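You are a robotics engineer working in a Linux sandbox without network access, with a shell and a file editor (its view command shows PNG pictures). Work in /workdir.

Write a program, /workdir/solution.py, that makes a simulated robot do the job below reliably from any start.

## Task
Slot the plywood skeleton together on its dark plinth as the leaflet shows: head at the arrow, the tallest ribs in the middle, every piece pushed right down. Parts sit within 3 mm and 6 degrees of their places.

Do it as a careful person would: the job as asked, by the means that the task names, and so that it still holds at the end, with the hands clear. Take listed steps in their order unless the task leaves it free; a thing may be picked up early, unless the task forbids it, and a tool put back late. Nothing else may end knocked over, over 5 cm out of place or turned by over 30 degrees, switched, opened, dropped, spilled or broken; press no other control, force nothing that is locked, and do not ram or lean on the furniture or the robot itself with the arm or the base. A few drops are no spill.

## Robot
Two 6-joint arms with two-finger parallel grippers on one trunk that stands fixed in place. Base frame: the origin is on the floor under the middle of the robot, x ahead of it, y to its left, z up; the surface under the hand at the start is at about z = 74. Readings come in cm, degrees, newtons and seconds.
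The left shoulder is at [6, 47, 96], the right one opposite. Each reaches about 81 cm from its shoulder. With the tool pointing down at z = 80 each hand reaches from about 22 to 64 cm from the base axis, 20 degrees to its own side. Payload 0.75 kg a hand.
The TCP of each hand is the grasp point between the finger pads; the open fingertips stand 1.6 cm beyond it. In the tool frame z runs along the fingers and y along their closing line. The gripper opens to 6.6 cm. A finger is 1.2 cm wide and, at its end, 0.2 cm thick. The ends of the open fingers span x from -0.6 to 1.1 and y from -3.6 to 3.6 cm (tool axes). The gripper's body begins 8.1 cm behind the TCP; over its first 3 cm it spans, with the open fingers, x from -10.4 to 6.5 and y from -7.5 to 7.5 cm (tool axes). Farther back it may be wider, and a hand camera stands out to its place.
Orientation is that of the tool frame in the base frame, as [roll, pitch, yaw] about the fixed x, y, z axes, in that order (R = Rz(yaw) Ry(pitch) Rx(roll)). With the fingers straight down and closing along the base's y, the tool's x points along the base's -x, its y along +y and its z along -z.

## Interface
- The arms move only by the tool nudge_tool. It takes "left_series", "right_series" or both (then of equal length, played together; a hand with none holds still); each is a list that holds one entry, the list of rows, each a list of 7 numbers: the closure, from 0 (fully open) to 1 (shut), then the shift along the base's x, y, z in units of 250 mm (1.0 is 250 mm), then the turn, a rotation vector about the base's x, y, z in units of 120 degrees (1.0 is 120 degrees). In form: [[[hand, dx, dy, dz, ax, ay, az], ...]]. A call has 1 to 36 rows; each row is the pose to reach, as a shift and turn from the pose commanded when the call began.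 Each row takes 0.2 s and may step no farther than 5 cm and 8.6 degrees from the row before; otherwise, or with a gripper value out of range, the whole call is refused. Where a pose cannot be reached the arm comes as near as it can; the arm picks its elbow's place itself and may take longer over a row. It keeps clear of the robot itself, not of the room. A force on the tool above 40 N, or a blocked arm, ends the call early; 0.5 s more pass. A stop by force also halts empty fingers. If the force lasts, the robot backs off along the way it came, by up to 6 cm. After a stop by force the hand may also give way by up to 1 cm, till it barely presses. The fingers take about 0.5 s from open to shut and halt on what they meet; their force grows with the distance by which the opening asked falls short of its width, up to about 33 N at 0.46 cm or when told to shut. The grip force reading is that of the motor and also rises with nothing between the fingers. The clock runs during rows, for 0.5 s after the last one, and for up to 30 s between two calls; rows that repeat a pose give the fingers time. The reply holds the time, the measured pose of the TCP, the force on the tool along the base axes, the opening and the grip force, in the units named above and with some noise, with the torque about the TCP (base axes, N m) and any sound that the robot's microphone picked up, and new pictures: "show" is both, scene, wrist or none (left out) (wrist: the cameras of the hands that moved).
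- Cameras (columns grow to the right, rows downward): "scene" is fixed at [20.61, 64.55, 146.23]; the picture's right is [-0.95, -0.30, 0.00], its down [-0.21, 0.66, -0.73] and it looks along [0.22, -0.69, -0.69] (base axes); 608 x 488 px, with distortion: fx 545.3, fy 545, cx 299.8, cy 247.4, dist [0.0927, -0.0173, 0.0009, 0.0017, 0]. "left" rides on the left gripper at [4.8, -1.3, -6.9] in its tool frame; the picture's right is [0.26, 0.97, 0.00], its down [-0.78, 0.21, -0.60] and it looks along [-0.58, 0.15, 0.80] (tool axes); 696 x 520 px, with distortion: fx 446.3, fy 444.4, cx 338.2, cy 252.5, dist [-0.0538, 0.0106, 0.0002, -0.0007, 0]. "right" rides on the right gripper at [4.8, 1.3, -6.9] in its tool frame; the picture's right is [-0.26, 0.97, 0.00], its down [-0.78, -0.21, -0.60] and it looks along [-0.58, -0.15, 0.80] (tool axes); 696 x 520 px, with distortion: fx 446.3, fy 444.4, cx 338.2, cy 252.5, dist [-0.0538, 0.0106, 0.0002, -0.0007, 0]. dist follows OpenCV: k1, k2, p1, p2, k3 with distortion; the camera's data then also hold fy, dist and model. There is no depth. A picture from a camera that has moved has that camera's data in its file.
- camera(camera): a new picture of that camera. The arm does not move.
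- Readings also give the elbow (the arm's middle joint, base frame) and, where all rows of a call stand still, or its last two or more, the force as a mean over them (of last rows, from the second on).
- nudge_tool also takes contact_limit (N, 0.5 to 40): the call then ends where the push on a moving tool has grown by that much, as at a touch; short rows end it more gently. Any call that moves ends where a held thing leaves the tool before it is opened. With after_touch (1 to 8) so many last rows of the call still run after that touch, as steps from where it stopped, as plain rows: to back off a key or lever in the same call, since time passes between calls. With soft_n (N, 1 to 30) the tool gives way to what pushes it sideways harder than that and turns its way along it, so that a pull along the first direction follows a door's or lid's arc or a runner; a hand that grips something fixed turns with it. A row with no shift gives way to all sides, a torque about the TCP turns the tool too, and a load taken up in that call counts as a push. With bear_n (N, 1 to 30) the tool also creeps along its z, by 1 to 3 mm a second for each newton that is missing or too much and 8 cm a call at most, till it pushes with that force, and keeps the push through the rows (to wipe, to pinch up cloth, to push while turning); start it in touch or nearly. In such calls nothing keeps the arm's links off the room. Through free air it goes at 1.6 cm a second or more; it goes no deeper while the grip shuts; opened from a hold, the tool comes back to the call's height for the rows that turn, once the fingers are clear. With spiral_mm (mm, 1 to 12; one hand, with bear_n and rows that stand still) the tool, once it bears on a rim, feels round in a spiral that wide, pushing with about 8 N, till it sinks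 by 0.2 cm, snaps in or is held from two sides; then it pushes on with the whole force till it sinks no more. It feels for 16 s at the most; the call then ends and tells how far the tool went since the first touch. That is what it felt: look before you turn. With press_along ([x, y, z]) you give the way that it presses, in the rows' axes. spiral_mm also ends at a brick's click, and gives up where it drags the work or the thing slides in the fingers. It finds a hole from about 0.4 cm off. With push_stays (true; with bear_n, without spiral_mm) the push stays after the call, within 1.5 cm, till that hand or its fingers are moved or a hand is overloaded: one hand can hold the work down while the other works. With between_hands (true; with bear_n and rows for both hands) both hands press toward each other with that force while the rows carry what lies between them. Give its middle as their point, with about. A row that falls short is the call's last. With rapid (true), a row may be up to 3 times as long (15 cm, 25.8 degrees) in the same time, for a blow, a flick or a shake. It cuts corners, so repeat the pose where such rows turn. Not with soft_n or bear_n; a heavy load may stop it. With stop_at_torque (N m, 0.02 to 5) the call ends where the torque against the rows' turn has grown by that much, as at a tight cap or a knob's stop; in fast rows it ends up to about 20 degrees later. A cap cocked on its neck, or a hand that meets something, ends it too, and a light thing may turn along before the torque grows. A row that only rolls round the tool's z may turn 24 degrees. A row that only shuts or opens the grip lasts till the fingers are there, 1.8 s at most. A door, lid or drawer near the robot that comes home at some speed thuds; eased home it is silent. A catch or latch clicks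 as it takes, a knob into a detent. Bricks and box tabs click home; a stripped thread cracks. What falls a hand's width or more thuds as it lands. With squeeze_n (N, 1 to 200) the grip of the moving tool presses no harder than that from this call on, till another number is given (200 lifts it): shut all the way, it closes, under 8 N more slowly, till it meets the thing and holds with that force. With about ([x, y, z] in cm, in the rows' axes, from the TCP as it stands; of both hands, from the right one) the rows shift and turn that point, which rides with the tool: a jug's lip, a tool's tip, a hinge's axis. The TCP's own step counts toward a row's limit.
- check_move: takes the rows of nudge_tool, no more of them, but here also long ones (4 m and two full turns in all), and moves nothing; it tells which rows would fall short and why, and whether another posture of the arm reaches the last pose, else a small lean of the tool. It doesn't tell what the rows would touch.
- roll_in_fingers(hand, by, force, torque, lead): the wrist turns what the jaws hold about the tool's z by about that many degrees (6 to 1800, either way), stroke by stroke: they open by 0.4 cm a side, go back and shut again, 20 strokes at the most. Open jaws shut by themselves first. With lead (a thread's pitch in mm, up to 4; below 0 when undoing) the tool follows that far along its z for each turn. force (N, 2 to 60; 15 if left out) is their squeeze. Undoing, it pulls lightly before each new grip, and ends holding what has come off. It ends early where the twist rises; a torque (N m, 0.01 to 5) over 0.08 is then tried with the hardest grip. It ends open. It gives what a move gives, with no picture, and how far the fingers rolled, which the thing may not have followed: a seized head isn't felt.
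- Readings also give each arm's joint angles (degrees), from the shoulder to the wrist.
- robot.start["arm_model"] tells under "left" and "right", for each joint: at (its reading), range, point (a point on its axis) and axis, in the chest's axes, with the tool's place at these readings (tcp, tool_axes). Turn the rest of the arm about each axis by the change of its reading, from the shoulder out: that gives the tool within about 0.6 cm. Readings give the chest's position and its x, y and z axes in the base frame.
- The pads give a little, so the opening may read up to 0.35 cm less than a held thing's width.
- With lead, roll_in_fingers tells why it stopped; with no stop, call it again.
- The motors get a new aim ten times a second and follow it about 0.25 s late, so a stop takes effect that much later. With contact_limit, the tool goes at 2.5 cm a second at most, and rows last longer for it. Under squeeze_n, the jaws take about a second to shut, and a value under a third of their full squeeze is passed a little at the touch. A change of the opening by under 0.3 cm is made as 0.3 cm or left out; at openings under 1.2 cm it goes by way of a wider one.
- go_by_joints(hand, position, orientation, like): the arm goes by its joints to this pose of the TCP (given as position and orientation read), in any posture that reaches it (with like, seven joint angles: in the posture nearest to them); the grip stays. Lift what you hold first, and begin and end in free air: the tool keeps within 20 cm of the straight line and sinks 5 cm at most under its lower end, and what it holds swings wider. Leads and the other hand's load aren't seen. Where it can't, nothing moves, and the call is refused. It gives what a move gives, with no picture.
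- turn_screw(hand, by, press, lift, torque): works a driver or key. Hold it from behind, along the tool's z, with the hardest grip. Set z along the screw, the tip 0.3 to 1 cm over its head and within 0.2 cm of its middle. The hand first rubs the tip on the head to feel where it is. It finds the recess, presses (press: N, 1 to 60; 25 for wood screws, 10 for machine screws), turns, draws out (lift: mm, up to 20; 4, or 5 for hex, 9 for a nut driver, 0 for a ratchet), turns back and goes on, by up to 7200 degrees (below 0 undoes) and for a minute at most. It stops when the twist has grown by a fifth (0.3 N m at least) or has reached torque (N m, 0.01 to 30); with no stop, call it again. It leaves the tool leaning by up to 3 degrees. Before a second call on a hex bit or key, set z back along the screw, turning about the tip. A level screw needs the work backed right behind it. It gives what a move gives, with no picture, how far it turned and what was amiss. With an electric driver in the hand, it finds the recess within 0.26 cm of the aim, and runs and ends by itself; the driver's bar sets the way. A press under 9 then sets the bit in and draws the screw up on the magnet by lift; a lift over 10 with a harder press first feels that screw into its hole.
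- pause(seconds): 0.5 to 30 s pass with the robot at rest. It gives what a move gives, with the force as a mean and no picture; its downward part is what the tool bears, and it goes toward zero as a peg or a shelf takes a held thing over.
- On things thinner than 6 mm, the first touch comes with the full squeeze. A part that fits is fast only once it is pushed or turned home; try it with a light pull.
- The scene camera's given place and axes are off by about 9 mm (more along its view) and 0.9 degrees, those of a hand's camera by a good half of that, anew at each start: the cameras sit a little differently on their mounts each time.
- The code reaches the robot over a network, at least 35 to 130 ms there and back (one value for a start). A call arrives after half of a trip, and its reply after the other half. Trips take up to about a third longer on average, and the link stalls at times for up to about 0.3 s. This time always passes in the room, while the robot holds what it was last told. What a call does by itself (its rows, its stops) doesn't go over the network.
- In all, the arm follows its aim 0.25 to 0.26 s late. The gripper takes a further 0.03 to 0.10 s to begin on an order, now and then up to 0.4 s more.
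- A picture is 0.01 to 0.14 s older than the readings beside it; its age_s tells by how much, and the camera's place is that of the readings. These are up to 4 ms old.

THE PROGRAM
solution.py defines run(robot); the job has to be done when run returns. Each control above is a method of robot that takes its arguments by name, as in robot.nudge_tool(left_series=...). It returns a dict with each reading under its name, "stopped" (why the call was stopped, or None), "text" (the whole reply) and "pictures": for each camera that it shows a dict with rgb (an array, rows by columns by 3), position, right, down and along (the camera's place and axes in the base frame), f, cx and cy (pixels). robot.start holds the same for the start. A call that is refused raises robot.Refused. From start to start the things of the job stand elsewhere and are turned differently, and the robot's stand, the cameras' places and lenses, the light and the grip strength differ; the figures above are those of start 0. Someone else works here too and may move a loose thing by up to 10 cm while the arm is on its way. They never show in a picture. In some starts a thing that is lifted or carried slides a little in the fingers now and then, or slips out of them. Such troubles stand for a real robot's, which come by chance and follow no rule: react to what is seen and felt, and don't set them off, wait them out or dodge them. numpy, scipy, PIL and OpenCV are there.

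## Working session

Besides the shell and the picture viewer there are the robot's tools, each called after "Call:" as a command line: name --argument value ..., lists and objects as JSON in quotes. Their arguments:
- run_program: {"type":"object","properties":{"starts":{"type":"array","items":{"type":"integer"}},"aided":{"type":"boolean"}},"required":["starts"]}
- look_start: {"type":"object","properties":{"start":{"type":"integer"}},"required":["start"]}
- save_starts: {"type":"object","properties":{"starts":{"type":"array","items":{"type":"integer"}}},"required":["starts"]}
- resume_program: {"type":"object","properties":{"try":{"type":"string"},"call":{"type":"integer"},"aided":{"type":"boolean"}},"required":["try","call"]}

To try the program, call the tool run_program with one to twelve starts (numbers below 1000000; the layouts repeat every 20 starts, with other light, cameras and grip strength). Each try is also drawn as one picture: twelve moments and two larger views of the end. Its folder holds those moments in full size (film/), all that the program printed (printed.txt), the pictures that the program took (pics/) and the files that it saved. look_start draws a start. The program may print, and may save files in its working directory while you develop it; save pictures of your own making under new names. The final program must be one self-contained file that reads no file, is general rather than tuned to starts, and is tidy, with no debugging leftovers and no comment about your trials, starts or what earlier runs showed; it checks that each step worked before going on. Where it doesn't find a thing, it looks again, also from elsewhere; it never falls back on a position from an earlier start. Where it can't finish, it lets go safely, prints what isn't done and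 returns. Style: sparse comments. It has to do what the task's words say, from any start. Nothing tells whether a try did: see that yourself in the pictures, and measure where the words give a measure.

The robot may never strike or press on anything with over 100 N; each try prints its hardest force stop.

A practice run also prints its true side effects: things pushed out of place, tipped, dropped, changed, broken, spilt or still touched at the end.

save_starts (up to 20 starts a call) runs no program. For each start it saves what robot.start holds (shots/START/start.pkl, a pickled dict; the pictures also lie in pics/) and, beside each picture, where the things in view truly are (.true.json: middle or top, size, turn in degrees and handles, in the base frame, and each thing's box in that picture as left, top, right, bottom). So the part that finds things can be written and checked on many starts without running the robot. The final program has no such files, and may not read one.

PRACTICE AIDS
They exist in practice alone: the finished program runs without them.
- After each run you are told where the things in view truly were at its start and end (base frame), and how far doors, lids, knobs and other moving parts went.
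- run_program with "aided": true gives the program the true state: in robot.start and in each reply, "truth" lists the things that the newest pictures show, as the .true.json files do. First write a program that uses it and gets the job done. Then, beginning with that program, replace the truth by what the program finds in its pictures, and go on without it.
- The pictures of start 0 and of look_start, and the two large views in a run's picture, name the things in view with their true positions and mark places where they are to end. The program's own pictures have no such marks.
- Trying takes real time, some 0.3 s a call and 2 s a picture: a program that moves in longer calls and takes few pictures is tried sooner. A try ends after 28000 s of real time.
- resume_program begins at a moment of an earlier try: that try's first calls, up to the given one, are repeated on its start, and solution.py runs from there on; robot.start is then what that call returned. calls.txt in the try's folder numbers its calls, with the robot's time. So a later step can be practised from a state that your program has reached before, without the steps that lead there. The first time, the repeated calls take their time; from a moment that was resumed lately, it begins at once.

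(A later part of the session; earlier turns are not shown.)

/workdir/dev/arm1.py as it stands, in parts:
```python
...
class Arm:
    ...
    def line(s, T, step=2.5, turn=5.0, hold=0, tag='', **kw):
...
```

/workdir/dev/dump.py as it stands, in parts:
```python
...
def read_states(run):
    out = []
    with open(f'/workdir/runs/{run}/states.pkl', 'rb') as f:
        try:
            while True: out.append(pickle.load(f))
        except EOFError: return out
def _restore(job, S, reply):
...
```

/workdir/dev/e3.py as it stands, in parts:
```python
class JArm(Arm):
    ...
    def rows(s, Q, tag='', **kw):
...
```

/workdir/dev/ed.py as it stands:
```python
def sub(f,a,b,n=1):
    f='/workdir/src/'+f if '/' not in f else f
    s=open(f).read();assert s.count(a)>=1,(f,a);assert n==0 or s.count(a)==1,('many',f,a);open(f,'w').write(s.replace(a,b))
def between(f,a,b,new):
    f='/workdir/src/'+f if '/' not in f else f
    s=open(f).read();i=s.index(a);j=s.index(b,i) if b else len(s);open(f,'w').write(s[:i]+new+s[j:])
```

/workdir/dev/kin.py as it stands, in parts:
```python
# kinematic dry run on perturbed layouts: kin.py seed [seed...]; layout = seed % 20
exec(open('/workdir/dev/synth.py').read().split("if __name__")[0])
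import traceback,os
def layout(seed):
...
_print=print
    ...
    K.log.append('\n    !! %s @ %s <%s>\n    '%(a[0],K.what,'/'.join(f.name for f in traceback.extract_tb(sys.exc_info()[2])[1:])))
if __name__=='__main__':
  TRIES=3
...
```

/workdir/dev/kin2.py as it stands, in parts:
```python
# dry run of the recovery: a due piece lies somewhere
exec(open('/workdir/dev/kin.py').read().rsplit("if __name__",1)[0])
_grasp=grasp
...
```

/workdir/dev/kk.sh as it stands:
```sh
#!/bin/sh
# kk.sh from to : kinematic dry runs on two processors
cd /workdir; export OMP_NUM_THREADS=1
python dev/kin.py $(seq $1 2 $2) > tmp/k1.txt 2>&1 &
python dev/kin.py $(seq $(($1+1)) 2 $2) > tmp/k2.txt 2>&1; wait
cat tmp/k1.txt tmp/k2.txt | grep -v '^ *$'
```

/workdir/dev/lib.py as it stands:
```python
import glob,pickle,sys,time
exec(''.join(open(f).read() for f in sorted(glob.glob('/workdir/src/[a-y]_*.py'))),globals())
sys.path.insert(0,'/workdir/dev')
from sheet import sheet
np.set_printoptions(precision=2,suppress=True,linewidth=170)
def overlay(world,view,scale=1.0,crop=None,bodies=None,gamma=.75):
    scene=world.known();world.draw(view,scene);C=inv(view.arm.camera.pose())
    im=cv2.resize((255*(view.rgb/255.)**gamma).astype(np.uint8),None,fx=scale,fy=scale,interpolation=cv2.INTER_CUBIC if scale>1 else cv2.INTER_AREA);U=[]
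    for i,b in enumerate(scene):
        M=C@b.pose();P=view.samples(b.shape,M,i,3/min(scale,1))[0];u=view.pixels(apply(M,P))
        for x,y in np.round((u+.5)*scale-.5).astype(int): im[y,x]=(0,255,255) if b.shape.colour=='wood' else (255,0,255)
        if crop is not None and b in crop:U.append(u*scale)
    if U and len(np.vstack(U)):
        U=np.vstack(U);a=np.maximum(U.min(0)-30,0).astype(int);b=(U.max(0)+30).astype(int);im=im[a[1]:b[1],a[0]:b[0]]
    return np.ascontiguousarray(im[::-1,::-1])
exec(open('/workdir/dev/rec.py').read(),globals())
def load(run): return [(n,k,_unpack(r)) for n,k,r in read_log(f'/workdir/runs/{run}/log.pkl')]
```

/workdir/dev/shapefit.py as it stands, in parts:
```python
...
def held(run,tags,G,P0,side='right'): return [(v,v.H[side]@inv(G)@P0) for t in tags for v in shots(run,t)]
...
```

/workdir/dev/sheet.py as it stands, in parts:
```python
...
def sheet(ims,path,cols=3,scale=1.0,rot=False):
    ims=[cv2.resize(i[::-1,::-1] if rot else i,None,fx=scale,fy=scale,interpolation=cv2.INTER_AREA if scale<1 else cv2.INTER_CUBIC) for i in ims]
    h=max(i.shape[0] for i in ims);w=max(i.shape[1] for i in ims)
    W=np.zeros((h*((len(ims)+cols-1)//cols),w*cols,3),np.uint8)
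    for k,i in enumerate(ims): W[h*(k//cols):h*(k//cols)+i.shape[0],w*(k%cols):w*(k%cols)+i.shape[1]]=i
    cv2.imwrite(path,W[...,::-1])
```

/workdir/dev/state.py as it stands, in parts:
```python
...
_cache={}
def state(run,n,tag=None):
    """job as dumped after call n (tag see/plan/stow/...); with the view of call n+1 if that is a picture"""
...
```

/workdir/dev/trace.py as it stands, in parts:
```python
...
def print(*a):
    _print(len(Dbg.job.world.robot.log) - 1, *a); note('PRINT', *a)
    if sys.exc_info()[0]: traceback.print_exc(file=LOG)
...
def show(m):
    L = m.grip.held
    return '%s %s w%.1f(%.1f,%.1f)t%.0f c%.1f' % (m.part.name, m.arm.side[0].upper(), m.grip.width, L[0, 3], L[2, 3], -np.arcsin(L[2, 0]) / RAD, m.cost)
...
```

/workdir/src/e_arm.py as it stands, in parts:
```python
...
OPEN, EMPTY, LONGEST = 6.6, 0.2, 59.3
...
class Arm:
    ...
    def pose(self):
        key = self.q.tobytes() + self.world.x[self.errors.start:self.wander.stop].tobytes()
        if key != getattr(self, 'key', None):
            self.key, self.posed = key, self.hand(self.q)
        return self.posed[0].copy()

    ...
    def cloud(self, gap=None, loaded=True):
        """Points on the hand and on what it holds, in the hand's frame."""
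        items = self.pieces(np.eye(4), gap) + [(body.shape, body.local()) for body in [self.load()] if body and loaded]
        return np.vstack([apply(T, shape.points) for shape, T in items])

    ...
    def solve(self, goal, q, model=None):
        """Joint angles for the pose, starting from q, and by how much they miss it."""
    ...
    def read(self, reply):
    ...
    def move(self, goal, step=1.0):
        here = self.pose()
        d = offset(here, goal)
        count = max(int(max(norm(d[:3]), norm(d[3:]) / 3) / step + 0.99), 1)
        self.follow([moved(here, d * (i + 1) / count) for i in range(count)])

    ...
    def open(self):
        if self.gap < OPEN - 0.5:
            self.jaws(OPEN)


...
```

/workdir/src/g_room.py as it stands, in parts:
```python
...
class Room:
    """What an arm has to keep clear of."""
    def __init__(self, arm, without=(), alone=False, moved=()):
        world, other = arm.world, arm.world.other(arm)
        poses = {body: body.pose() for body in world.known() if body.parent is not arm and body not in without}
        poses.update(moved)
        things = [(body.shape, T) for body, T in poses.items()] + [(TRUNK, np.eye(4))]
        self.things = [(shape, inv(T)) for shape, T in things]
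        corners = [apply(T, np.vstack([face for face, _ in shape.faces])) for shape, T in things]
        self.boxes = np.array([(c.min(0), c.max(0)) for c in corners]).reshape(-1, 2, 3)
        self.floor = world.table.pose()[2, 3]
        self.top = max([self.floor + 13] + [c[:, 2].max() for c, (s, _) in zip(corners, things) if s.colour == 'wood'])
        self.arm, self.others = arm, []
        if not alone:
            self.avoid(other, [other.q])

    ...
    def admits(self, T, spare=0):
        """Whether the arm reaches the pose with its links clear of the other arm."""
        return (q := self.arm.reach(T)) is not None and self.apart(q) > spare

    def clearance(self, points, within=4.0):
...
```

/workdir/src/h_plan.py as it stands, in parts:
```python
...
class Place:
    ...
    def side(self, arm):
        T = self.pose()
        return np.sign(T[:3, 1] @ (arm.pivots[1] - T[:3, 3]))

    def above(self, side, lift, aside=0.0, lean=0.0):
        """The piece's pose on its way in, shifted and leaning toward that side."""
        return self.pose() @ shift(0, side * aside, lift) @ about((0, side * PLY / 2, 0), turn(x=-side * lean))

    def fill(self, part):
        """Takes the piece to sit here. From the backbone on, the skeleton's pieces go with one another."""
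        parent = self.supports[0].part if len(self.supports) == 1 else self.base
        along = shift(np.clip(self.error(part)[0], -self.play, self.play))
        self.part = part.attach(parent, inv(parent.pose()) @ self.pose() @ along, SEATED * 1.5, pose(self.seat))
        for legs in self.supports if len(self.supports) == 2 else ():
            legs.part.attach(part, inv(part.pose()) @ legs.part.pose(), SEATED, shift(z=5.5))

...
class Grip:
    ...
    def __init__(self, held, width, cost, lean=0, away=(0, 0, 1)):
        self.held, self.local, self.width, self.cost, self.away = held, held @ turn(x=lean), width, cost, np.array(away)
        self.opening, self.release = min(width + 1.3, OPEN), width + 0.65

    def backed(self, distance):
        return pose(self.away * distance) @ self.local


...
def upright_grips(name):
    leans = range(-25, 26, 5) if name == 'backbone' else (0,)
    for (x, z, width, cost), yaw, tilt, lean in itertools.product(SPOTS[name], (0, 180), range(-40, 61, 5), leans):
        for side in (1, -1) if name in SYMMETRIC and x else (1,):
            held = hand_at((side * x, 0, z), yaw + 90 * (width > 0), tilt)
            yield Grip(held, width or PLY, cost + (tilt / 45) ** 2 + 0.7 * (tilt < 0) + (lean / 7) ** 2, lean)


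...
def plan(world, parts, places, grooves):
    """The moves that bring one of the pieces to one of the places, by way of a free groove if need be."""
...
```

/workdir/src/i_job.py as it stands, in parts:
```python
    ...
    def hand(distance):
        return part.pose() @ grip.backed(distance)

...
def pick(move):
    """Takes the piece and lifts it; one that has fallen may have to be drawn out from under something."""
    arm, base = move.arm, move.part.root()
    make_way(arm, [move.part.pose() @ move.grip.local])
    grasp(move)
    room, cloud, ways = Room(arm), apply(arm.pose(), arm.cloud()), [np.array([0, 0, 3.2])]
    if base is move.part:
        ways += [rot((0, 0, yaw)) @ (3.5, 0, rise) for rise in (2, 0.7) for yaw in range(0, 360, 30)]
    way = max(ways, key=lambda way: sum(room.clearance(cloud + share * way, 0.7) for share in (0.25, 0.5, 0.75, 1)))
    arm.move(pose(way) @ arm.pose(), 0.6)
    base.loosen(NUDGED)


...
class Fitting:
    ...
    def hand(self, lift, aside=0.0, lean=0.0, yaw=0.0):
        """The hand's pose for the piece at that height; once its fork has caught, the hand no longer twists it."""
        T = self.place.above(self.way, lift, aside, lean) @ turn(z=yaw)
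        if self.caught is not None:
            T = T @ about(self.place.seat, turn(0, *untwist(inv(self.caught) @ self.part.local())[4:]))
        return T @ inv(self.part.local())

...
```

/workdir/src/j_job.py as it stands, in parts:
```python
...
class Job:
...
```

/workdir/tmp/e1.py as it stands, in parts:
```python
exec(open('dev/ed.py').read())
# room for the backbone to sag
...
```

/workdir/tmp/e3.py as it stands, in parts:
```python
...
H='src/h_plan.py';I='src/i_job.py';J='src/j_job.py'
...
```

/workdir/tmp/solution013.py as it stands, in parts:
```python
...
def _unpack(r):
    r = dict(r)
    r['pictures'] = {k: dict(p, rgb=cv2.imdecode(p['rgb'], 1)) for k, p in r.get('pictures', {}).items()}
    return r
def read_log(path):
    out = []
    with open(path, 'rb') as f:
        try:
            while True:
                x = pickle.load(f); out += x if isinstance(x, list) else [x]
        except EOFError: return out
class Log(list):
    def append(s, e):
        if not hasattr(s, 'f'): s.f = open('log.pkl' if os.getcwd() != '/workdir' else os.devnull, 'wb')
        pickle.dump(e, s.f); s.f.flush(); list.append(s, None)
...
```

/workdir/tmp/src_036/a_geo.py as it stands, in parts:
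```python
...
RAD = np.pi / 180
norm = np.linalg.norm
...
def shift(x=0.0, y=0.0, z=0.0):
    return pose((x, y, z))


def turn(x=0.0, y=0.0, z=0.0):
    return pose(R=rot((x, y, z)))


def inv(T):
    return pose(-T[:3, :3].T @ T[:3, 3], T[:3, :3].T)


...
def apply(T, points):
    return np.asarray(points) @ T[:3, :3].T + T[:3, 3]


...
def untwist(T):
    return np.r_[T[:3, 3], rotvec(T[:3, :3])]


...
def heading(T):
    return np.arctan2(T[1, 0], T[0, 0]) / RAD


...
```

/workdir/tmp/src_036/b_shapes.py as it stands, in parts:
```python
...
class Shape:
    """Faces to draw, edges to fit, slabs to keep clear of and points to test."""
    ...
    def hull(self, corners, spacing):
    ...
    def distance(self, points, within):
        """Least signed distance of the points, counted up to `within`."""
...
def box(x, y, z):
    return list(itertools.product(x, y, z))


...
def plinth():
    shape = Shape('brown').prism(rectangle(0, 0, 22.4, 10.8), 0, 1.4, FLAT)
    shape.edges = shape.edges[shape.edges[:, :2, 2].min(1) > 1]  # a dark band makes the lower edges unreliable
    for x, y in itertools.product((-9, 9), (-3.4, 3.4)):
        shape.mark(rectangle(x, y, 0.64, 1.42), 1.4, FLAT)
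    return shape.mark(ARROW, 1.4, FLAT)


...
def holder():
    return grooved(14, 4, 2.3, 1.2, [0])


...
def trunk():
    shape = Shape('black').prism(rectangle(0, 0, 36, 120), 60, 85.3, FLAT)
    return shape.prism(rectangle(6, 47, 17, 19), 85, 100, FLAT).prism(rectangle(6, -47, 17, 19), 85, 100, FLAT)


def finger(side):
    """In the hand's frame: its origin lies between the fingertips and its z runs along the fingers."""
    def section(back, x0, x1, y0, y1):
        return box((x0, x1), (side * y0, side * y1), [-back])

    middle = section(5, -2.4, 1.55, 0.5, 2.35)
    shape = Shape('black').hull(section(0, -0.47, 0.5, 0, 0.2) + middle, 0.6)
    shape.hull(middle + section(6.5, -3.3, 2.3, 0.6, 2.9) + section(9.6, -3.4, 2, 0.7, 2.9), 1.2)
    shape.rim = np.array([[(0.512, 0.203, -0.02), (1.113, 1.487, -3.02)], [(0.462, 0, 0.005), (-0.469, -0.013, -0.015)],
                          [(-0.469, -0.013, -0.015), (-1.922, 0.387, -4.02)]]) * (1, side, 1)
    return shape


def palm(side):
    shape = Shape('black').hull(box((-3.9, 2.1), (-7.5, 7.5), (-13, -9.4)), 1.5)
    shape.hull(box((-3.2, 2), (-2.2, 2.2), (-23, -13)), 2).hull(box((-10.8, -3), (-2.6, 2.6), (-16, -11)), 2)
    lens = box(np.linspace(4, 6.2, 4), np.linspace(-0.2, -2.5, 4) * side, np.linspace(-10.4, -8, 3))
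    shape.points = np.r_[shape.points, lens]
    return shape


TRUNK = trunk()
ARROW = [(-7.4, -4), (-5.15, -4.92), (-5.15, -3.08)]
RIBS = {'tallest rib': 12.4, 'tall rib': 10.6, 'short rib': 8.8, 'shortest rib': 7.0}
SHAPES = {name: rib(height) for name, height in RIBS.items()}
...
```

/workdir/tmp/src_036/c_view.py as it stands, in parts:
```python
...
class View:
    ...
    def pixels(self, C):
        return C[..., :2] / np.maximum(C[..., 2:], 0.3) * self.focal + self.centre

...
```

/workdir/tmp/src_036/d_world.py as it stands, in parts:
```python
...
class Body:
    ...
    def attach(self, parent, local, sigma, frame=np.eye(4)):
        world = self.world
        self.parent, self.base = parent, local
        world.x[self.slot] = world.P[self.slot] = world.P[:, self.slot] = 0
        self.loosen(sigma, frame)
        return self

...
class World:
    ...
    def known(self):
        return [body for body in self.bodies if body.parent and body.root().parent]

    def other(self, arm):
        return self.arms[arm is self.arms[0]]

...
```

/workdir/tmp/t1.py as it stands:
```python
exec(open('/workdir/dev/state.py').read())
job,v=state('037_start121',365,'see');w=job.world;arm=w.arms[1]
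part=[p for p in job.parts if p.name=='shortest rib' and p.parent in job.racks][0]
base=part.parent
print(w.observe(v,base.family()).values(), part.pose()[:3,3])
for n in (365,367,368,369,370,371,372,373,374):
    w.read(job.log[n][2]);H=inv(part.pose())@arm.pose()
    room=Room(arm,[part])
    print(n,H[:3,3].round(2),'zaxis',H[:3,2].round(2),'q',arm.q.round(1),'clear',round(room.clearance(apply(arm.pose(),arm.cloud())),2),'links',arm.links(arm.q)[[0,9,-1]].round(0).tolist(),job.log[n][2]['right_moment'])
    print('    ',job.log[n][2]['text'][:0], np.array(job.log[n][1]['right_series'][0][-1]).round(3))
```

```bash
cd /workdir && cat >> tmp/t1.py <<'E'
w.read(job.log[371][2]);cloud=arm.cloud();P=apply(arm.pose(),cloud)
for b in w.known():
    if b is part: continue
    L=apply(inv(b.pose()),P);d=np.array([b.shape.distance(p[None],3) for p in L[::1]]) if b.shape.distance(L,3)<3 else None
    if d is not None:
        i=d.argmin();print(b.name,b.pose()[:3,3].round(1),d[i].round(2),'hand pt',cloud[i].round(1))
        if b.shape.colour=='wood':
            Q=apply(inv(arm.pose())@b.pose(),b.shape.points);print('   top in hand frame',Q[b.shape.points[:,2].argmax()].round(2))
E
python tmp/t1.py | tail -14
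cat > tmp/t2.py <<'E'
exec(open('/workdir/dev/state.py').read())
sys.path.insert(0,'/workdir/dev');from sheet import sheet
# views in which the other hand's bracket shows from the side
import itertools
found=[]
for run in sys.argv[1:]:
    log=read_log(f'/workdir/runs/{run}/log.pkl');S=read_states(run);_cache[run]=log,S
    class Rb: start=_unpack(log[0][2])
    job=Job(Rb);w=job.world
    for s in S:
        n=s['n']
        if s['tag']!='see' or log[n+1][0]!='camera': continue
        _restore(job,s,next(e[2] for e in log[n::-1] if 'left_position' in e[2]))
        a=w.arms[log[n+1][1]['camera']=='right'];o=w.other(a)
        M=inv(a.camera.pose())@o.pose();C=apply(M,[(-10.8,0,-11),(-10.8,0,-16),(-3,0,-10)]);u=C[:,:2]/C[:,2:]*446+(338,252)
        if (C[:,2]>5).all() and (u>(120,150)).all() and (u<(580,500)).all():
            e=inv(M)[:3,3]-(-8,0,-13);found.append((run,n,e/norm(e),norm(e)))
    _cache.clear()
print(len(found))
pick=[max(found,key=lambda f:f[2]@k-f[3]/200) for k in ((0,1,0),(0,-1,0),(-1,0,0),(-.6,0,.8))]
ims=[]
for run,n,e,d in pick:
    job,v=state(run,n,'see');w=job.world;o=w.other(v.arm);M=inv(v.arm.camera.pose())@o.pose()
    im=(255*(v.rgb/255.)**.5).astype(np.uint8).copy()
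    for f,_ in o.palm.faces:
        u=v.pixels(apply(M,f))
        for a,b in zip(range(3),(1,2,0)):
            if (abs(f[a]-f[b])>1e-6).sum()==1: cv2.line(im,tuple(np.int32(u[a])),tuple(np.int32(u[b])),(0,255,255),1)
    ims.append(im[::-1,::-1].copy());print(run,n,e.round(2),round(d))
sheet(ims,'/workdir/tmp/a.png',2,1.0)
E
python tmp/t2.py 037_start121 037_start120 037_start124 036_start9 036_start10
```

```text
372 [2.08 0.37 4.95] zaxis [-0.32  0.02 -0.95] q [56.2 50.5 60.7 12.  81.  52.6] clear 0.51 links [[6.0, -47.0, 96.0], [21.0, -25.0, 111.0], [38.0, -2.0, 100.0]] [0.13, -2.03, 0.06]
      [ 0.71  0.01  0.01  0.01  0.   -0.   -0.  ]
373 [2.06 0.39 4.97] zaxis [-0.32  0.02 -0.95] q [56.2 50.5 60.7 12.1 81.1 52.7] clear 0.5 links [[6.0, -47.0, 96.0], [21.0, -25.0, 111.0], [38.0, -2.0, 100.0]] [-0.35, -1.74, 0.18]
      [1. 0. 0. 0. 0. 0. 0.]
374 [2.05 0.41 5.  ] zaxis [-0.32  0.02 -0.95] q [56.2 50.5 60.6 12.  81.2 52.9] clear 0.5 links [[6.0, -47.0, 96.0], [21.0, -25.0, 111.0], [37.0, -2.0, 100.0]] [0.26, -0.32, -0.06]
      [ 0.85  0.03  0.03  0.1   0.02 -0.02  0.  ]
tallest rib [43.4 -7.8 78.2] 2.79 hand pt [ -9.2  -2.6 -15. ]
   top in hand frame [ -9.4   -5.67 -14.69]
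tall rib [43.3 -5.8 78.2] 0.84 hand pt [-10.8  -2.6 -11. ]
   top in hand frame [ -9.86  -3.72 -12.9 ]
short rib [43.2 -3.8 78.1] 0.56 hand pt [-10.8  -2.6 -11. ]
   top in hand frame [-10.31  -1.78 -11.11]
shortest rib [43.1 -1.9 78.1] 2.74 hand pt [ -8.2   0.9 -11. ]
   top in hand frame [-10.75   0.12  -9.28]
65
036_start10 814 [-0.16  0.98 -0.08] 26
037_start124 524 [ 0.47 -0.88  0.06] 27
037_start124 392 [-0.59  0.75 -0.31] 22
037_start124 395 [-0.53  0.81 -0.25] 20
```

View /workdir/tmp/a.png

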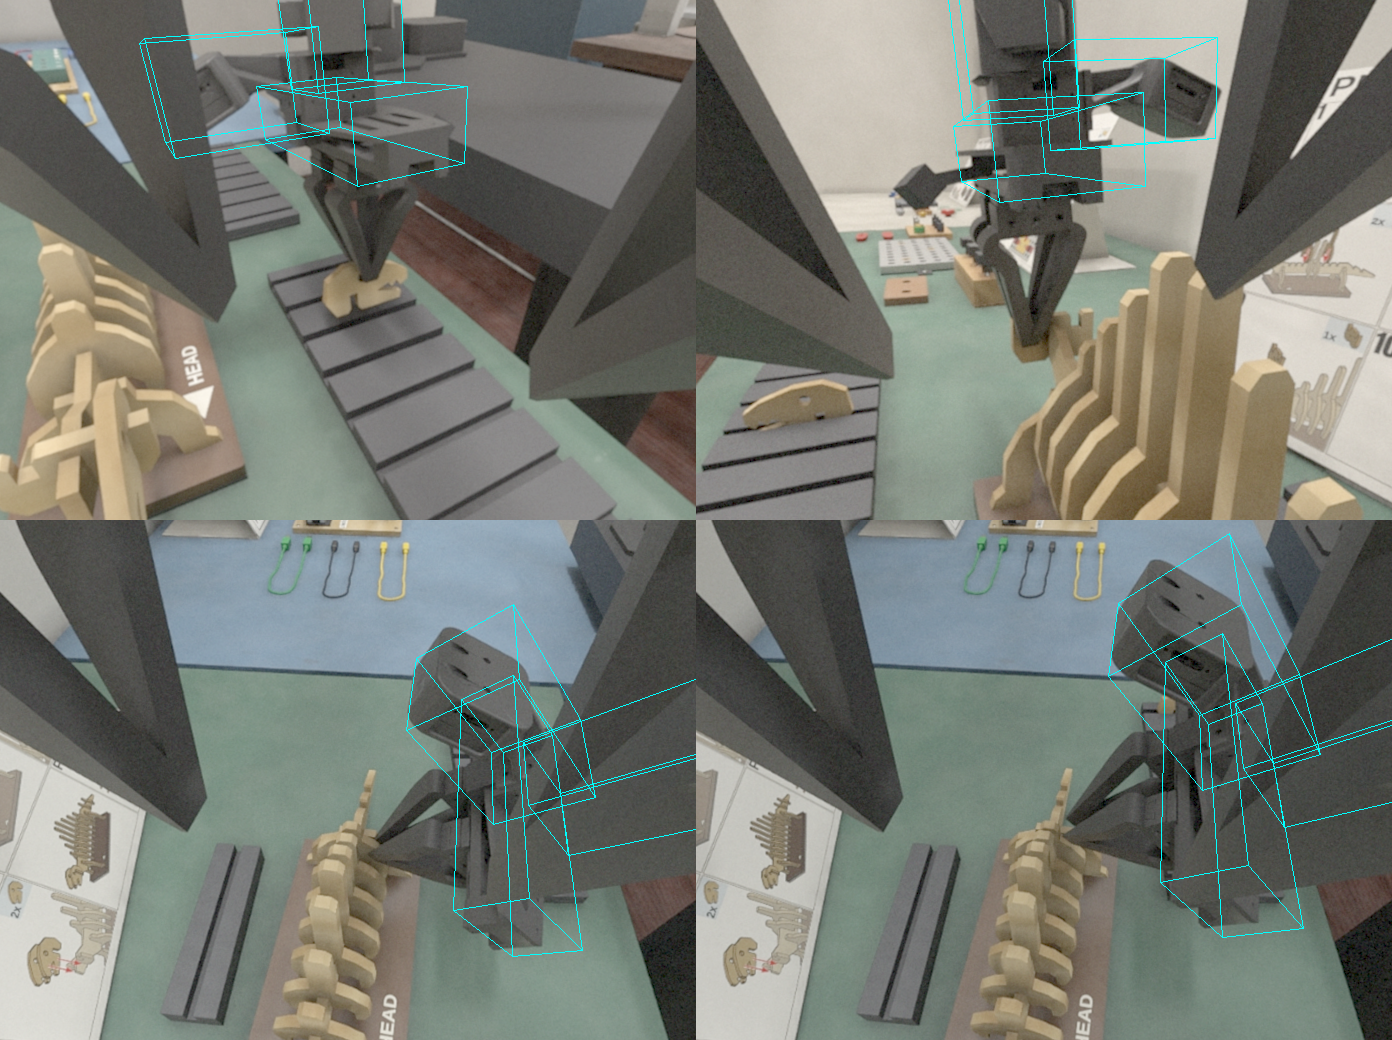

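```bash
cd /workdir && cat > tmp/t3.py <<'E'
import time
exec(open('/workdir/src/a_geo.py').read());exec(open('/workdir/src/b_shapes.py').read())
rnd=np.random.default_rng(0);R=SHAPES['tall rib']
def test(corners,sp):
    s=Shape('black').hull(corners,sp);H=ConvexHull(np.array(corners,float));lo,hi=np.min(corners,0),np.max(corners,0);out=[]
    while len(out)<600:
        p=rnd.uniform(lo,hi);depth=-(H.equations@np.r_[p,1]).max()
        if not .2<depth<1.2: continue
        T=pose(p)@turn(y=rnd.uniform(-60,40))@turn(z=rnd.uniform(0,360))@turn(y=180)@shift(z=-R.height)
        out.append(R.distance(apply(inv(T),s.points),2))
    return len(s.points),np.percentile(out,(50,90,99,100)).round(2)
def section(back, x0, x1, y0, y1): return box((x0, x1), (y0, y1), [-back])
for name,c in dict(rail=box((-3.9, 2.1), (-7.5, 7.5), (-13, -9.4)),bracket=box((-10.8, -3), (-2.6, 2.6), (-16, -11)),upper=section(5, -2.4, 1.55, 0.5, 2.35)+section(6.5, -3.3, 2.3, 0.6, 2.9) + section(9.6, -3.4, 2, 0.7, 2.9)).items():
    for sp in (2,1.5,1.2,1,.8): print(name,sp,*test(c,sp))
print(len(finger(1).points),len(palm(1).points))
E
python tmp/t3.py
```

```text
rail 2 72 [0.25 0.7  1.01 1.2 ]
rail 1.5 166 [0.06 0.45 0.76 0.9 ]
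rail 1.2 224 [-0.04  0.23  0.43  0.65]
rail 1 370 [-0.11  0.08  0.23  0.42]
rail 0.8 498 [-0.16  0.01  0.19  0.43]
bracket 2 34 [0.41 1.04 1.5  1.63]
bracket 1.5 114 [0.01 0.3  0.55 0.72]
bracket 1.2 146 [-0.05  0.22  0.47  0.64]
bracket 1 238 [-0.11  0.07  0.23  0.32]
bracket 0.8 314 [-0.15  0.02  0.18  0.29]
upper 2 30 [0.12 0.46 0.72 0.89]
upper 1.5 50 [-0.01  0.25  0.49  0.67]
upper 1.2 70 [-0.07  0.17  0.38  0.66]
upper 1 97 [-0.11  0.11  0.32  0.42]
upper 0.8 156 [-0.17 -0.01  0.13  0.22]
209 322
```

```bash
cd /workdir && grep -n "clearance(" src/*.py dev/kin*.py dev/x_*.py | cut -c1-190
```

```text
src/g_room.py:35:    def clearance(self, points, within=4.0):
src/g_room.py:60:        free = [room.clearance(apply(arm.hand(q)[0], cloud), 2.4) for q in ((postures[-1] + after) / 2, after)]
src/g_room.py:75:    if climbs[0][0] < min(0.8, room.clearance(apply(arm.hand(q)[0], cloud))):
src/g_room.py:110:        free = min(room.clearance(apply(arm.hand(path[-1])[0], cloud)), room.apart(path[-1]))
src/g_room.py:123:    margins = [min(room.clearance(apply(T, cloud)), room.apart(q)) for T, q in ((arm.pose(), arm.q), (goal, end))]
src/g_room.py:138:        if room.clearance(apply(T, cloud)) > wanted and arm.reach(T) is not None:
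src/g_room.py:160:    if min(min(room.clearance(apply(arm.hand(q)[0], cloud), 2), room.apart(q)) for q in passed) < 2:
src/g_room.py:185:        return P[unknown, 2].min(initial=999) > room.floor + 13 and room.clearance(P, 2.1) > 2 and room.admits(T, 2)
src/h_plan.py:170:            free = min((room.clearance(apply(T, cloud), 0.6) for T in first), default=0.6)
src/h_plan.py:175:            free = min(free, *(empty.clearance(apply(T, cloud), 0.6) for T in second))
src/h_plan.py:205:    offers = (T for T in offers if own.clearance(apply(T, cloud)) > 3 and own.admits(T) and own.admits(T @ shift(z=-5)))
src/h_plan.py:226:                free = min(room.clearance(apply(T, arm.cloud(grip.opening)), 0.4) for T in poses)
src/i_job.py:58:    way = max(ways, key=lambda way: sum(room.clearance(cloud + share * way, 0.7) for share in (0.25, 0.5, 0.75, 1)))
src/i_job.py:86:    for T in sorted(spots, key=lambda T: -room.clearance(apply(T, cloud), 6)):
src/i_job.py:169:        free = Room(arm, alone=True).clearance(apply(self.hand(0), arm.cloud(loaded=False)))
dev/kin.py:26:        room=Room(arm);cloud=arm.cloud();c=min(room.clearance(apply(arm.hand(q)[0],cloud),1) for q in path[1:-1] or path)
dev/kin2.py:21:        if room.clearance(apply(w.table.pose()@T,part.shape.points))>.3: break
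```

```bash
cd /workdir && cat > tmp/e2.py <<'E'
exec(open('dev/ed.py').read())
between('b_shapes.py','def palm(side):','TRUNK = trunk()','''def palm(side):
    shape = Shape('black')
    for low, high in PALM:
        shape.hull(box(*zip(low, high)), 1.5)
    lens = box(np.linspace(4, 6.2, 4), np.linspace(-0.2, -2.5, 4) * side, np.linspace(-10.4, -8, 3))
    shape.points = np.r_[shape.points, lens]
    return shape


PALM = np.array([[(-3.9, -7.5, -13), (2.1, 7.5, -9.4)], [(-3.2, -2.2, -23), (2, 2.2, -13)], [(-10.8, -2.6, -16), (-3, 2.6, -11)]])
''')
sub('b_shapes.py','section(9.6, -3.4, 2, 0.7, 2.9), 1.2)','section(9.6, -3.4, 2, 0.7, 2.9), 0.9)')
sub('g_room.py','''        self.top = max([self.floor + 13] + [c[:, 2].max() for c, (s, _) in zip(corners, things) if s.colour == 'wood'])
''','''        self.wood = np.vstack([(0, 0, 0)] + [apply(T, shape.points) for shape, T in things if shape.colour == 'wood'])
        self.top = max(self.floor + 13, self.wood[:, 2].max())
''')
sub('g_room.py','''    def clearance(self, points, within=4.0):
        least = min(within, points[:, 2].min() - self.floor)
''','''    def clearance(self, T, cloud, within=4.0):
        """The room round the hand in that pose. The pieces' tips are thin enough to pass between its points."""
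        points, wood = apply(T, cloud), apply(inv(T), self.wood)[:, None]
        tips = np.maximum(PALM[:, 0] - wood, wood - PALM[:, 1]).max(2).min()
        least = min(within, tips, points[:, 2].min() - self.floor)
''')
sub('g_room.py','room.clearance(apply(arm.hand(q)[0], cloud), 2.4)','room.clearance(arm.hand(q)[0], cloud, 2.4)')
sub('g_room.py','room.clearance(apply(arm.hand(q)[0], cloud))):','room.clearance(arm.hand(q)[0], cloud)):')
sub('g_room.py','room.clearance(apply(arm.hand(path[-1])[0], cloud))','room.clearance(arm.hand(path[-1])[0], cloud)')
sub('g_room.py','room.clearance(apply(T, cloud))','room.clearance(T, cloud)',0)
sub('g_room.py','room.clearance(apply(arm.hand(q)[0], cloud), 2)','room.clearance(arm.hand(q)[0], cloud, 2)')
sub('g_room.py','room.clearance(P, 2.1)','room.clearance(T, cloud, 2.1)')
sub('h_plan.py','clearance(apply(T, cloud), 0.6)','clearance(T, cloud, 0.6)',0)
sub('h_plan.py','own.clearance(apply(T, cloud))','own.clearance(T, cloud)')
sub('h_plan.py','room.clearance(apply(T, arm.cloud(grip.opening)), 0.4)','room.clearance(T, arm.cloud(grip.opening), 0.4)')
sub('i_job.py','''    room, cloud, ways = Room(arm), apply(arm.pose(), arm.cloud()), [np.array([0, 0, 3.2])]''','''    room, cloud, here, ways = Room(arm), arm.cloud(), arm.pose(), [np.array([0, 0, 3.2])]''')
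sub('i_job.py','''room.clearance(cloud + share * way, 0.7) for share in (0.25, 0.5, 0.75, 1)))
    arm.move(pose(way) @ arm.pose(), 0.6)''','''room.clearance(pose(way * k / 4) @ here, cloud, 0.7) for k in (1, 2, 3, 4)))
    arm.move(pose(way) @ here, 0.6)''')
sub('i_job.py','room.clearance(apply(T, cloud), 6)','room.clearance(T, cloud, 6)')
sub('i_job.py','clearance(apply(self.hand(0), arm.cloud(loaded=False)))','clearance(self.hand(0), arm.cloud(loaded=False))')
sub('dev/kin.py','room.clearance(apply(arm.hand(q)[0],cloud),1)','room.clearance(arm.hand(q)[0],cloud,1)')
sub('dev/kin2.py','room.clearance(apply(w.table.pose()@T,part.shape.points))','room.clearance(shift(z=200),apply(shift(z=-200)@w.table.pose()@T,part.shape.points))')
E
python tmp/e2.py && dev/mk.sh && python tmp/t1.py 2>&1 | head -3; sed -i 's/room.clearance(apply(arm.pose(),arm.cloud()))/room.clearance(arm.pose(),arm.cloud())/' tmp/t1.py; python tmp/t1.py | grep clear | cut -c1-110; time dev/kk.sh 0 19 | cut -c1-200
```

```text
dict_values([np.float64(0.6951871657754011), np.float64(0.8813559322033898), None, np.float64(0.9436619718309859)]) [28.3  -1.9  74.67]
Traceback (most recent call last):
  File "/workdir/tmp/t1.py", line 9, in <module>
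365 [ 1.67 -0.15 10.43] zaxis [-0.34  0.   -0.94] q [56.  46.  58.6 12.4 88.7 55.1] clear 2.63 links [[6.0, -4
367 [ 1.61 -0.19 10.32] zaxis [-0.34  0.   -0.94] q [56.  46.  58.9 12.5 88.6 54.7] clear 2.65 links [[6.0, -4
368 [ 1.44 -0.03  6.11] zaxis [-0.34  0.   -0.94] q [56.2 49.2 61.2 12.8 83.2 53.3] clear 0.49 links [[6.0, -4
369 [2.03 0.34 4.99] zaxis [-0.32  0.02 -0.95] q [56.1 50.3 61.1 12.2 80.9 52.5] clear -0.12 links [[6.0, -47.
370 [2.04 0.33 4.98] zaxis [-0.32  0.02 -0.95] q [56.2 50.2 61.2 12.1 80.7 52.6] clear -0.11 links [[6.0, -47.
371 [2.06 0.32 4.95] zaxis [-0.31  0.02 -0.95] q [56.2 50.2 61.3 12.  80.6 52.4] clear -0.11 links [[6.0, -47.
372 [2.08 0.37 4.95] zaxis [-0.32  0.02 -0.95] q [56.2 50.5 60.7 12.  81.  52.6] clear -0.12 links [[6.0, -47.
373 [2.06 0.39 4.97] zaxis [-0.32  0.02 -0.95] q [56.2 50.5 60.7 12.1 81.1 52.7] clear -0.13 links [[6.0, -47.
374 [2.05 0.41 5.  ] zaxis [-0.32  0.02 -0.95] q [56.2 50.5 60.6 12.  81.2 52.9] clear -0.09 links [[6.0, -47.
0 27s ok picks 19 low 0.56 tallest rib Re(0.0,8.9)t15=0.3 
2 26s ok picks 19 low 0.43 tallest rib Re(0.0,8.9)t30=0.9 
4 33s ok picks 19 low 0.65 pair of legs Lf(0.0,4.2)t20=0.5 
6 26s ok picks 19 low 0.12 short rib Re(0.0,6.4)t15=0.4 
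8 46s ok picks 19 low 0.67 pair of legs Rf(0.0,4.2)t10=0.3 
10 26s ok picks 19 low 0.47 tallest rib Re(0.0,8.9)t20=0.4 
12 48s ok picks 20 low 0.70 tall rib Re(0.0,7.1)t15=0.3 
14 30s ok picks 20 low 0.66 pair of legs Lf(0.0,4.2)t15=0.3 
16 29s ok picks 18 low 0.67 pair of legs Lf(0.0,4.2)t10=0.2 
18 25s ok picks 18 low 0.64 pair of legs Rf(0.0,4.2)t25=0.9 
1 34s ok picks 20 low 0.66 pair of legs Rf(0.0,4.2)t15=0.4 
3 27s ok picks 18 low 0.67 pair of legs Rf(0.0,4.2)t10=0.2 
5 33s ok picks 20 low 0.67 pair of legs Lf(0.0,4.2)t10=0.3 
7 28s ok picks 18 low 0.65 pair of legs Lf(0.0,4.2)t20=0.6 
9 29s ok picks 19 low 0.65 pair of legs Rf(0.0,4.2)t20=0.5 
11 30s ok picks 19 low 0.57 short rib Re(0.0,6.4)t10=0.3 
13 25s ok picks 18 low 0.65 pair of legs Rf(0.0,4.2)t25=0.7 
15 31s ok picks 19 low 0.65 pair of legs Rf(0.0,4.2)t30=1.0 
17 29s ok picks 18 low 0.65 pair of legs Rf(0.0,4.2)t20=0.5 
19 36s ok picks 20 low 0.53 backbone Rf(2.0,2.0)t25=0.7 
real	5m16.697s
user	10m13.988s
sys	0m0.454s
```

```bash
cd /workdir; cat > tmp/t4.py <<'E'
import sys
src=open('/workdir/dev/kin.py').read().split("if __name__")[0];exec(src.replace("split(\"if __name__\")","split('XX')")) if False else None
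exec(open('/workdir/dev/kin.py').read().rsplit("if __name__=='__main__'",1)[0])
for seed in list(range(20))+[22,42,62]:
    job=layout(seed);_print(seed,job.plinth.pose()[:2,3].round(1),round(heading(job.plinth.pose())),job.holder.pose()[:2,3].round(1),round(heading(job.holder.pose())),[r.pose()[:2,3].round(1) for r in job.racks])
E
python tmp/t4.py; time dev/kk.sh 40 69 | cut -c1-200
```

```text
0 [47.2 -5.7] -96 [59.1 -7.1] -88 [array([32.7, 13.6]), array([ 32.4, -20.3])]
1 [42.8 -9. ] -87 [53.9 -3.2] -95 [array([27.9,  6.9]), array([ 28.4, -23.8])]
2 [51.9 -4.1] -89 [63.1 -7.3] -83 [array([36.8,  6.1]), array([ 38.4, -23. ])]
3 [41.6  5.8] -86 [58.2  9. ] -99 [array([28. , 26.8]), array([ 26.5, -13.9])]
4 [48.8 11.8] -94 [58.8  9. ] -90 [array([34.4, 31.6]), array([34.1, -8.1])]
5 [43.5 -4.3] -87 [55.5  1.1] -88 [array([39.8, 23.7]), array([ 27.5, -17.2])]
6 [48.3 -4.2] -85 [59.1 -1.9] -84 [array([34.6, 13. ]), array([ 32.4, -20.3])]
7 [42.2  5.4] -97 [55.7 13.8] -104 [array([28.3, 24.2]), array([ 26.8, -13.8])]
8 [43.3  5.8] -97 [56.3  6. ] -87 [array([27.2, 24.7]), array([27.9, -7. ])]
9 [ 47.5 -13.7] -99 [ 58.8 -11. ] -90 [array([33.6, 10.5]), array([ 31.8, -20.6])]
10 [48.8 -6.3] -95 [ 60.1 -11.1] -93 [array([33.3,  4.2]), array([ 34.5, -31.3])]
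11 [ 48.1 -12. ] -82 [59.6 -3.2] -82 [array([32.7,  7.2]), array([ 33.2, -22.9])]
12 [42.1  0.5] -83 [54.9  4.8] -85 [array([28.4, 13.4]), array([ 27.3, -19. ])]
13 [48.2  7.3] -98 [59.3  8.8] -92 [array([31.8, 18.8]), array([ 31.9, -10.3])]
14 [47.9 -4.1] -90 [58.7  6.6] -96 [array([34.6, 18.3]), array([ 34.4, -21.3])]
15 [47.5 -8. ] -93 [60.1 -9.5] -96 [array([33.8,  7.2]), array([ 33.9, -22.6])]
16 [42.6 -4.6] -100 [54.5  1.3] -97 [array([27.2, 19. ]), array([ 27.4, -15.6])]
17 [43.9  1.1] -94 [55.8  8. ] -91 [array([29.4, 19.6]), array([ 27.7, -11.5])]
18 [47.5  2. ] -98 [59.4  4.5] -93 [array([32.2, 21.1]), array([ 32. , -10.4])]
19 [42.2 -6.1] -82 [56.3 -7.2] -102 [array([27.9,  7.3]), array([ 27.6, -30.7])]
22 [50.9 -5.1] -89 [63.8 -7.4] -80 [array([35.7,  4.6]), array([ 37.2, -24.9])]
42 [52.1 -7.9] -86 [63.4 -7.7] -84 [array([37.8,  6.4]), array([ 37.8, -24.8])]
62 [53.1 -3.7] -87 [64.5 -5.8] -80 [array([38.1,  6.3]), array([ 38. , -22.9])]
40 29s ok picks 20 low 0.65 pair of legs Lf(0.0,4.2)t25=0.6 
42 29s ok picks 19 low 0.65 pair of legs Rf(0.0,4.2)t35=1.1 
44 26s ok picks 17 low 0.66 pair of legs Lf(0.0,4.2)t15=0.3 
46 32s ok picks 19 low 0.29 short rib Re(0.0,6.4)t15=0.4 
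48 52s ok picks 19 low 0.67 pair of legs Rf(0.0,4.2)t10=0.4 
50 31s ok picks 21 low 0.65 pair of legs Lf(0.0,4.2)t25=0.8 
52 36s ok picks 20 low 0.68 backbone Lf(2.0,2.0)t30=1.1 
54 30s ok picks 20 low 0.65 pair of legs Lf(0.0,4.2)t20=0.3 
56 48s ok picks 20 low 0.65 pair of legs Lf(0.0,4.2)t20=0.3 
58 27s ok picks 18 low 0.46 backbone Lf(2.0,2.0)t35l5=1.9 
60 25s ok picks 19 low 0.21 backbone Rf(2.0,2.0)t30l5=1.8 
62 9s FAIL picks 3 low 0.64 pair of legs Lf(0.0,4.2)t30=1.0 
    !! Trouble: no arm can bring the backbone to its place. @ pair of legs Lf(0.0,4.2)t30=1.0 <build/bring>
    !! Trouble: no arm can bring the backbone to its place. @ stock <build/bring>
    !! Trouble: no arm can bring the backbone to its place. @ stock <build/bring>
64 30s ok picks 19 low 0.54 tallest rib Le(0.0,8.9)t15=0.3 
66 29s ok picks 20 low 0.66 pair of legs Lf(0.0,4.2)t15=0.3 
68 48s ok picks 19 low 0.61 tallest rib Le(0.0,8.9)t15=0.3 
41 32s ok picks 19 low 0.57 backbone Rf(2.0,2.0)t35=1.2 
43 35s ok picks 19 low 0.68 pair of legs Rf(0.0,4.2)t5=0.1 
45 27s ok picks 19 low 0.67 pair of legs Lf(0.0,4.2)t10=0.4 
47 28s ok picks 18 low 0.64 pair of legs Lf(0.0,4.2)t30=0.8 
49 30s ok picks 18 low 0.58 tallest rib Re(0.0,8.9)t5=0.2 
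51 30s ok picks 18 low 0.66 pair of legs Rf(0.0,4.2)t15=0.3 
53 28s ok picks 17 low 0.66 pair of legs Lf(0.0,4.2)t15=0.3 
55 31s ok picks 19 low 0.50 short rib Re(0.0,6.4)t10=0.2 
57 32s ok picks 19 low 0.67 pair of legs Lf(0.0,4.2)t10=0.3 
59 38s ok picks 19 low 0.46 backbone Rf(2.0,2.0)t25=0.7 
61 34s ok picks 19 low 0.67 pair of legs Lf(0.0,4.2)t10=0.3 
63 28s ok picks 19 low 0.64 backbone Lf(0.0,2.0)t25l5=1.4 
65 22s ok picks 19 low 0.68 pair of legs Lf(0.0,4.2)t5=0.3 
67 30s ok picks 19 low 0.65 pair of legs Lf(0.0,4.2)t25=0.5 
69 32s ok picks 19 low 0.65 pair of legs Rf(0.0,4.2)t25=0.7 
real	8m0.066s
user	15m27.291s
sys	0m0.600s
```

```bash
cd /workdir && grep -h "PICK backbone" runs/037*/trace.txt; cat > tmp/t5.py <<'E'
import sys,collections
exec(open('/workdir/dev/kin.py').read().rsplit("if __name__=='__main__'",1)[0])
for seed in map(int,sys.argv[1:]):
    job=layout(seed);w=job.world
    for pl,p in zip(job.steps[0],[p for p in job.parts if p.name=='pair of legs']): p.attach(job.plinth,pl.nominal,np.full(6,.01));pl.fill(p)
    part=job.spine;place=job.steps[1][0];rows=[]
    for arm in w.arms:
        room=Room(arm,alone=True);empty=Room(arm,[part],alone=True)
        for g in upright_grips('backbone'):
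            first=[part.pose()@g.backed(h) for h in (0,2.5)]
            if max(map(arm.stretch,first))>61.3: continue
            ok=all(room.admits(T) for T in first);free=min(room.clearance(T,arm.cloud(g.opening,False),.6) for T in first)
            second=[place.pose()@g.held,place.above(1,3.8)@g.held];ok2=all(empty.admits(T) for T in second);free2=min(empty.clearance(T,arm.cloud(1.25,False),.6) for T in second)
            lean=untwist(inv(g.held)@g.local)[3]
            rows.append((round(g.cost,1),arm.side[0],g.held[0,3],round(-np.arcsin(g.held[2,0])/RAD),round(g.held[0,0]),round(lean),round(max(map(arm.stretch,first)),1),ok,round(free,2),ok2,round(free2,2),arm.solve(first[0],arm.home)[0].round(0).tolist()))
    _print(seed,len(rows),collections.Counter((r[7],r[8]>.2,r[9],r[10]>-.15) for r in rows))
    for r in sorted(r for r in rows if r[7] and r[9])[:8]: _print(*r)
    m=plan(w,[part],[place],job.grooves);_print([show(x) for x in m])
E
python tmp/t5.py 2 22 62
```

```text
95 197s PICK backbone R w0.6(2.0,2.0)t30 c1.6
97 198s PICK backbone R w0.6(2.0,2.0)t30 c0.9
96 197s PICK backbone R w0.6(4.0,2.0)t35 c7.1
95 199s PICK backbone L w0.6(-2.0,2.0)t25 c1.5
104 206s PICK backbone L w0.6(-2.0,2.0)t30 c1.3
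111 213s PICK backbone L w0.6(-4.0,2.0)t30 c1.5
105 210s PICK backbone L w0.6(-6.0,2.0)t50 c3.8
2 456 Counter({(True, np.False_, True, True): 147, (False, np.False_, True, np.True_): 124, (False, np.True_, True, True): 100, (False, np.False_, False, True): 44, (True, np.True_, True, True): 15, (False, np.True_, False, True): 11, (True, np.False_, False, True): 7, (False, np.False_, True, np.False_): 4, (False, np.True_, True, np.False_): 2, (True, np.False_, True, np.False_): 2})
5.5 r 4.0 30 1 15 58.9 True 0.28 True 0.6 [24.0, 66.0, 38.0, 27.0, 55.0, -81.0]
5.6 r 4.0 35 1 15 58.4 True 0.25 True 0.6 [22.0, 65.0, 41.0, 35.0, 53.0, -87.0]
5.8 r 4.0 40 1 15 58.0 True 0.24 True 0.6 [21.0, 65.0, 44.0, 43.0, 52.0, -93.0]
5.9 r 6.0 25 1 15 58.8 True 0.32 True 0.6 [24.0, 64.0, 39.0, 22.0, 57.0, -79.0]
6.0 r 4.0 45 1 15 57.8 True 0.19 True 0.6 [20.0, 65.0, 46.0, 50.0, 52.0, -99.0]
6.0 r 6.0 30 1 15 58.3 True 0.28 True 0.6 [22.0, 63.0, 42.0, 29.0, 54.0, -85.0]
6.2 r 4.0 -30 -1 -15 58.7 True 0.3 True 0.6 [23.0, 65.0, 40.0, 28.0, 54.0, 97.0]
6.2 r 6.0 35 1 15 57.9 True 0.25 True 0.6 [21.0, 63.0, 45.0, 36.0, 53.0, -90.0]
['Rf(4.0,2.0)t30l15=6.8']
22 367 Counter({(False, np.False_, True, np.True_): 217, (False, np.True_, True, np.True_): 64, (True, np.False_, True, True): 59, (False, np.False_, False, True): 21, (False, np.False_, True, np.False_): 6})
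9.5 r 6.0 25 1 20 58.4 True 0.18 True 0.6 [24.0, 65.0, 41.0, 23.0, 50.0, -81.0]
9.6 r 6.0 30 1 20 57.9 True 0.08 True 0.6 [23.0, 65.0, 44.0, 31.0, 49.0, -86.0]
9.8 r 6.0 35 1 20 57.6 True 0.02 True 0.6 [21.0, 65.0, 46.0, 39.0, 48.0, -92.0]
10.0 r 6.0 40 1 20 57.4 True 0.02 True 0.6 [20.0, 65.0, 47.0, 47.0, 48.0, -97.0]
10.1 r 6.0 -20 -1 -20 58.6 True 0.18 True 0.6 [25.0, 66.0, 40.0, 16.0, 52.0, 103.0]
10.2 r 6.0 -25 -1 -20 58.2 True 0.18 True 0.6 [24.0, 65.0, 43.0, 24.0, 50.0, 98.0]
10.3 r 6.0 -30 -1 -20 57.8 True 0.15 True 0.6 [22.0, 65.0, 45.0, 32.0, 48.0, 93.0]
10.5 r 6.0 -35 -1 -20 57.5 True 0.01 True 0.6 [21.0, 65.0, 47.0, 40.0, 48.0, 87.0]
[]
62 257 Counter({(False, np.False_, True, np.True_): 188, (False, np.False_, False, True): 37, (True, np.False_, True, True): 16, (False, np.True_, True, np.True_): 11, (False, np.False_, True, np.False_): 4, (False, np.True_, False, True): 1})
13.8 r 4.0 35 1 25 57.9 True -0.13 True 0.6 [25.0, 66.0, 41.0, 36.0, 39.0, -89.0]
14.0 r 4.0 40 1 25 57.6 True -0.2 True 0.6 [24.0, 66.0, 42.0, 46.0, 38.0, -96.0]
14.0 r 6.0 20 1 25 58.7 True 0.03 True 0.6 [27.0, 66.0, 36.0, 13.0, 44.0, -75.0]
14.1 r 6.0 25 1 25 58.2 True 0.01 True 0.6 [26.0, 65.0, 39.0, 21.0, 42.0, -80.0]
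14.2 r 6.0 30 1 25 57.7 True 0.01 True 0.6 [24.0, 64.0, 42.0, 30.0, 40.0, -87.0]
14.3 r 4.0 -30 -1 -25 58.1 True -0.02 True 0.6 [26.0, 66.0, 39.0, 28.0, 40.0, 96.0]
14.4 r 6.0 35 1 25 57.4 True -0.13 True 0.6 [23.0, 64.0, 44.0, 39.0, 39.0, -93.0]
14.5 r 4.0 -35 -1 -25 57.8 True -0.02 True 0.6 [24.0, 66.0, 42.0, 38.0, 39.0, 89.0]
[]
```

```bash
cd /workdir && python - <<'E'
exec(open('dev/ed.py').read())
sub('h_plan.py','min(width + 1.3, OPEN), width + 0.65','min(width + 1.3 + abs(lean) / 20, OPEN), width + 0.65')
E
dev/mk.sh; python tmp/t5.py 2 22 62 | grep "^\["; (OMP_NUM_THREADS=1 python dev/kin.py 22 82 102 & OMP_NUM_THREADS=1 python dev/kin.py 62 122 142; wait) | cut -c1-200; awk 'length>125' src/*.py | wc -l;  awk 'length>120' src/*.py | wc -l
```

```text
['Rf(4.0,2.0)t30l15=6.6']
['Rf(6.0,2.0)t25l20=10.7']
[]
62 14s FAIL picks 3 low 0.64 pair of legs Lf(0.0,4.2)t30=1.0 
    !! Trouble: no arm can bring the backbone to its place. @ pair of legs Lf(0.0,4.2)t30=1.0 <build/bring>
     
    !! Trouble: no arm can bring the backbone to its place. @ stock <build/bring>
     
    !! Trouble: no arm can bring the backbone to its place. @ stock <build/bring>
    
22 30s ok picks 19 low 0.65 pair of legs Rf(1.8,4.2)t45=2.1 
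122 28s ok picks 19 low 0.65 pair of legs Lf(0.0,4.2)t35=1.1 
82 36s ok picks 21 low 0.65 pair of legs Lf(0.0,4.2)t20=0.5 
142 30s ok picks 19 low 0.10 short rib Re(0.0,6.4)t20=0.5 
102 12s FAIL picks 3 low 0.65 pair of legs Lf(0.0,4.2)t25=0.9 
    !! Trouble: no arm can bring the backbone to its place. @ pair of legs Lf(0.0,4.2)t25=0.9 <build/bring>
     
    !! Trouble: no arm can bring the backbone to its place. @ stock <build/bring>
     
    !! Trouble: no arm can bring the backbone to its place. @ stock <build/bring>
    
6
21
```

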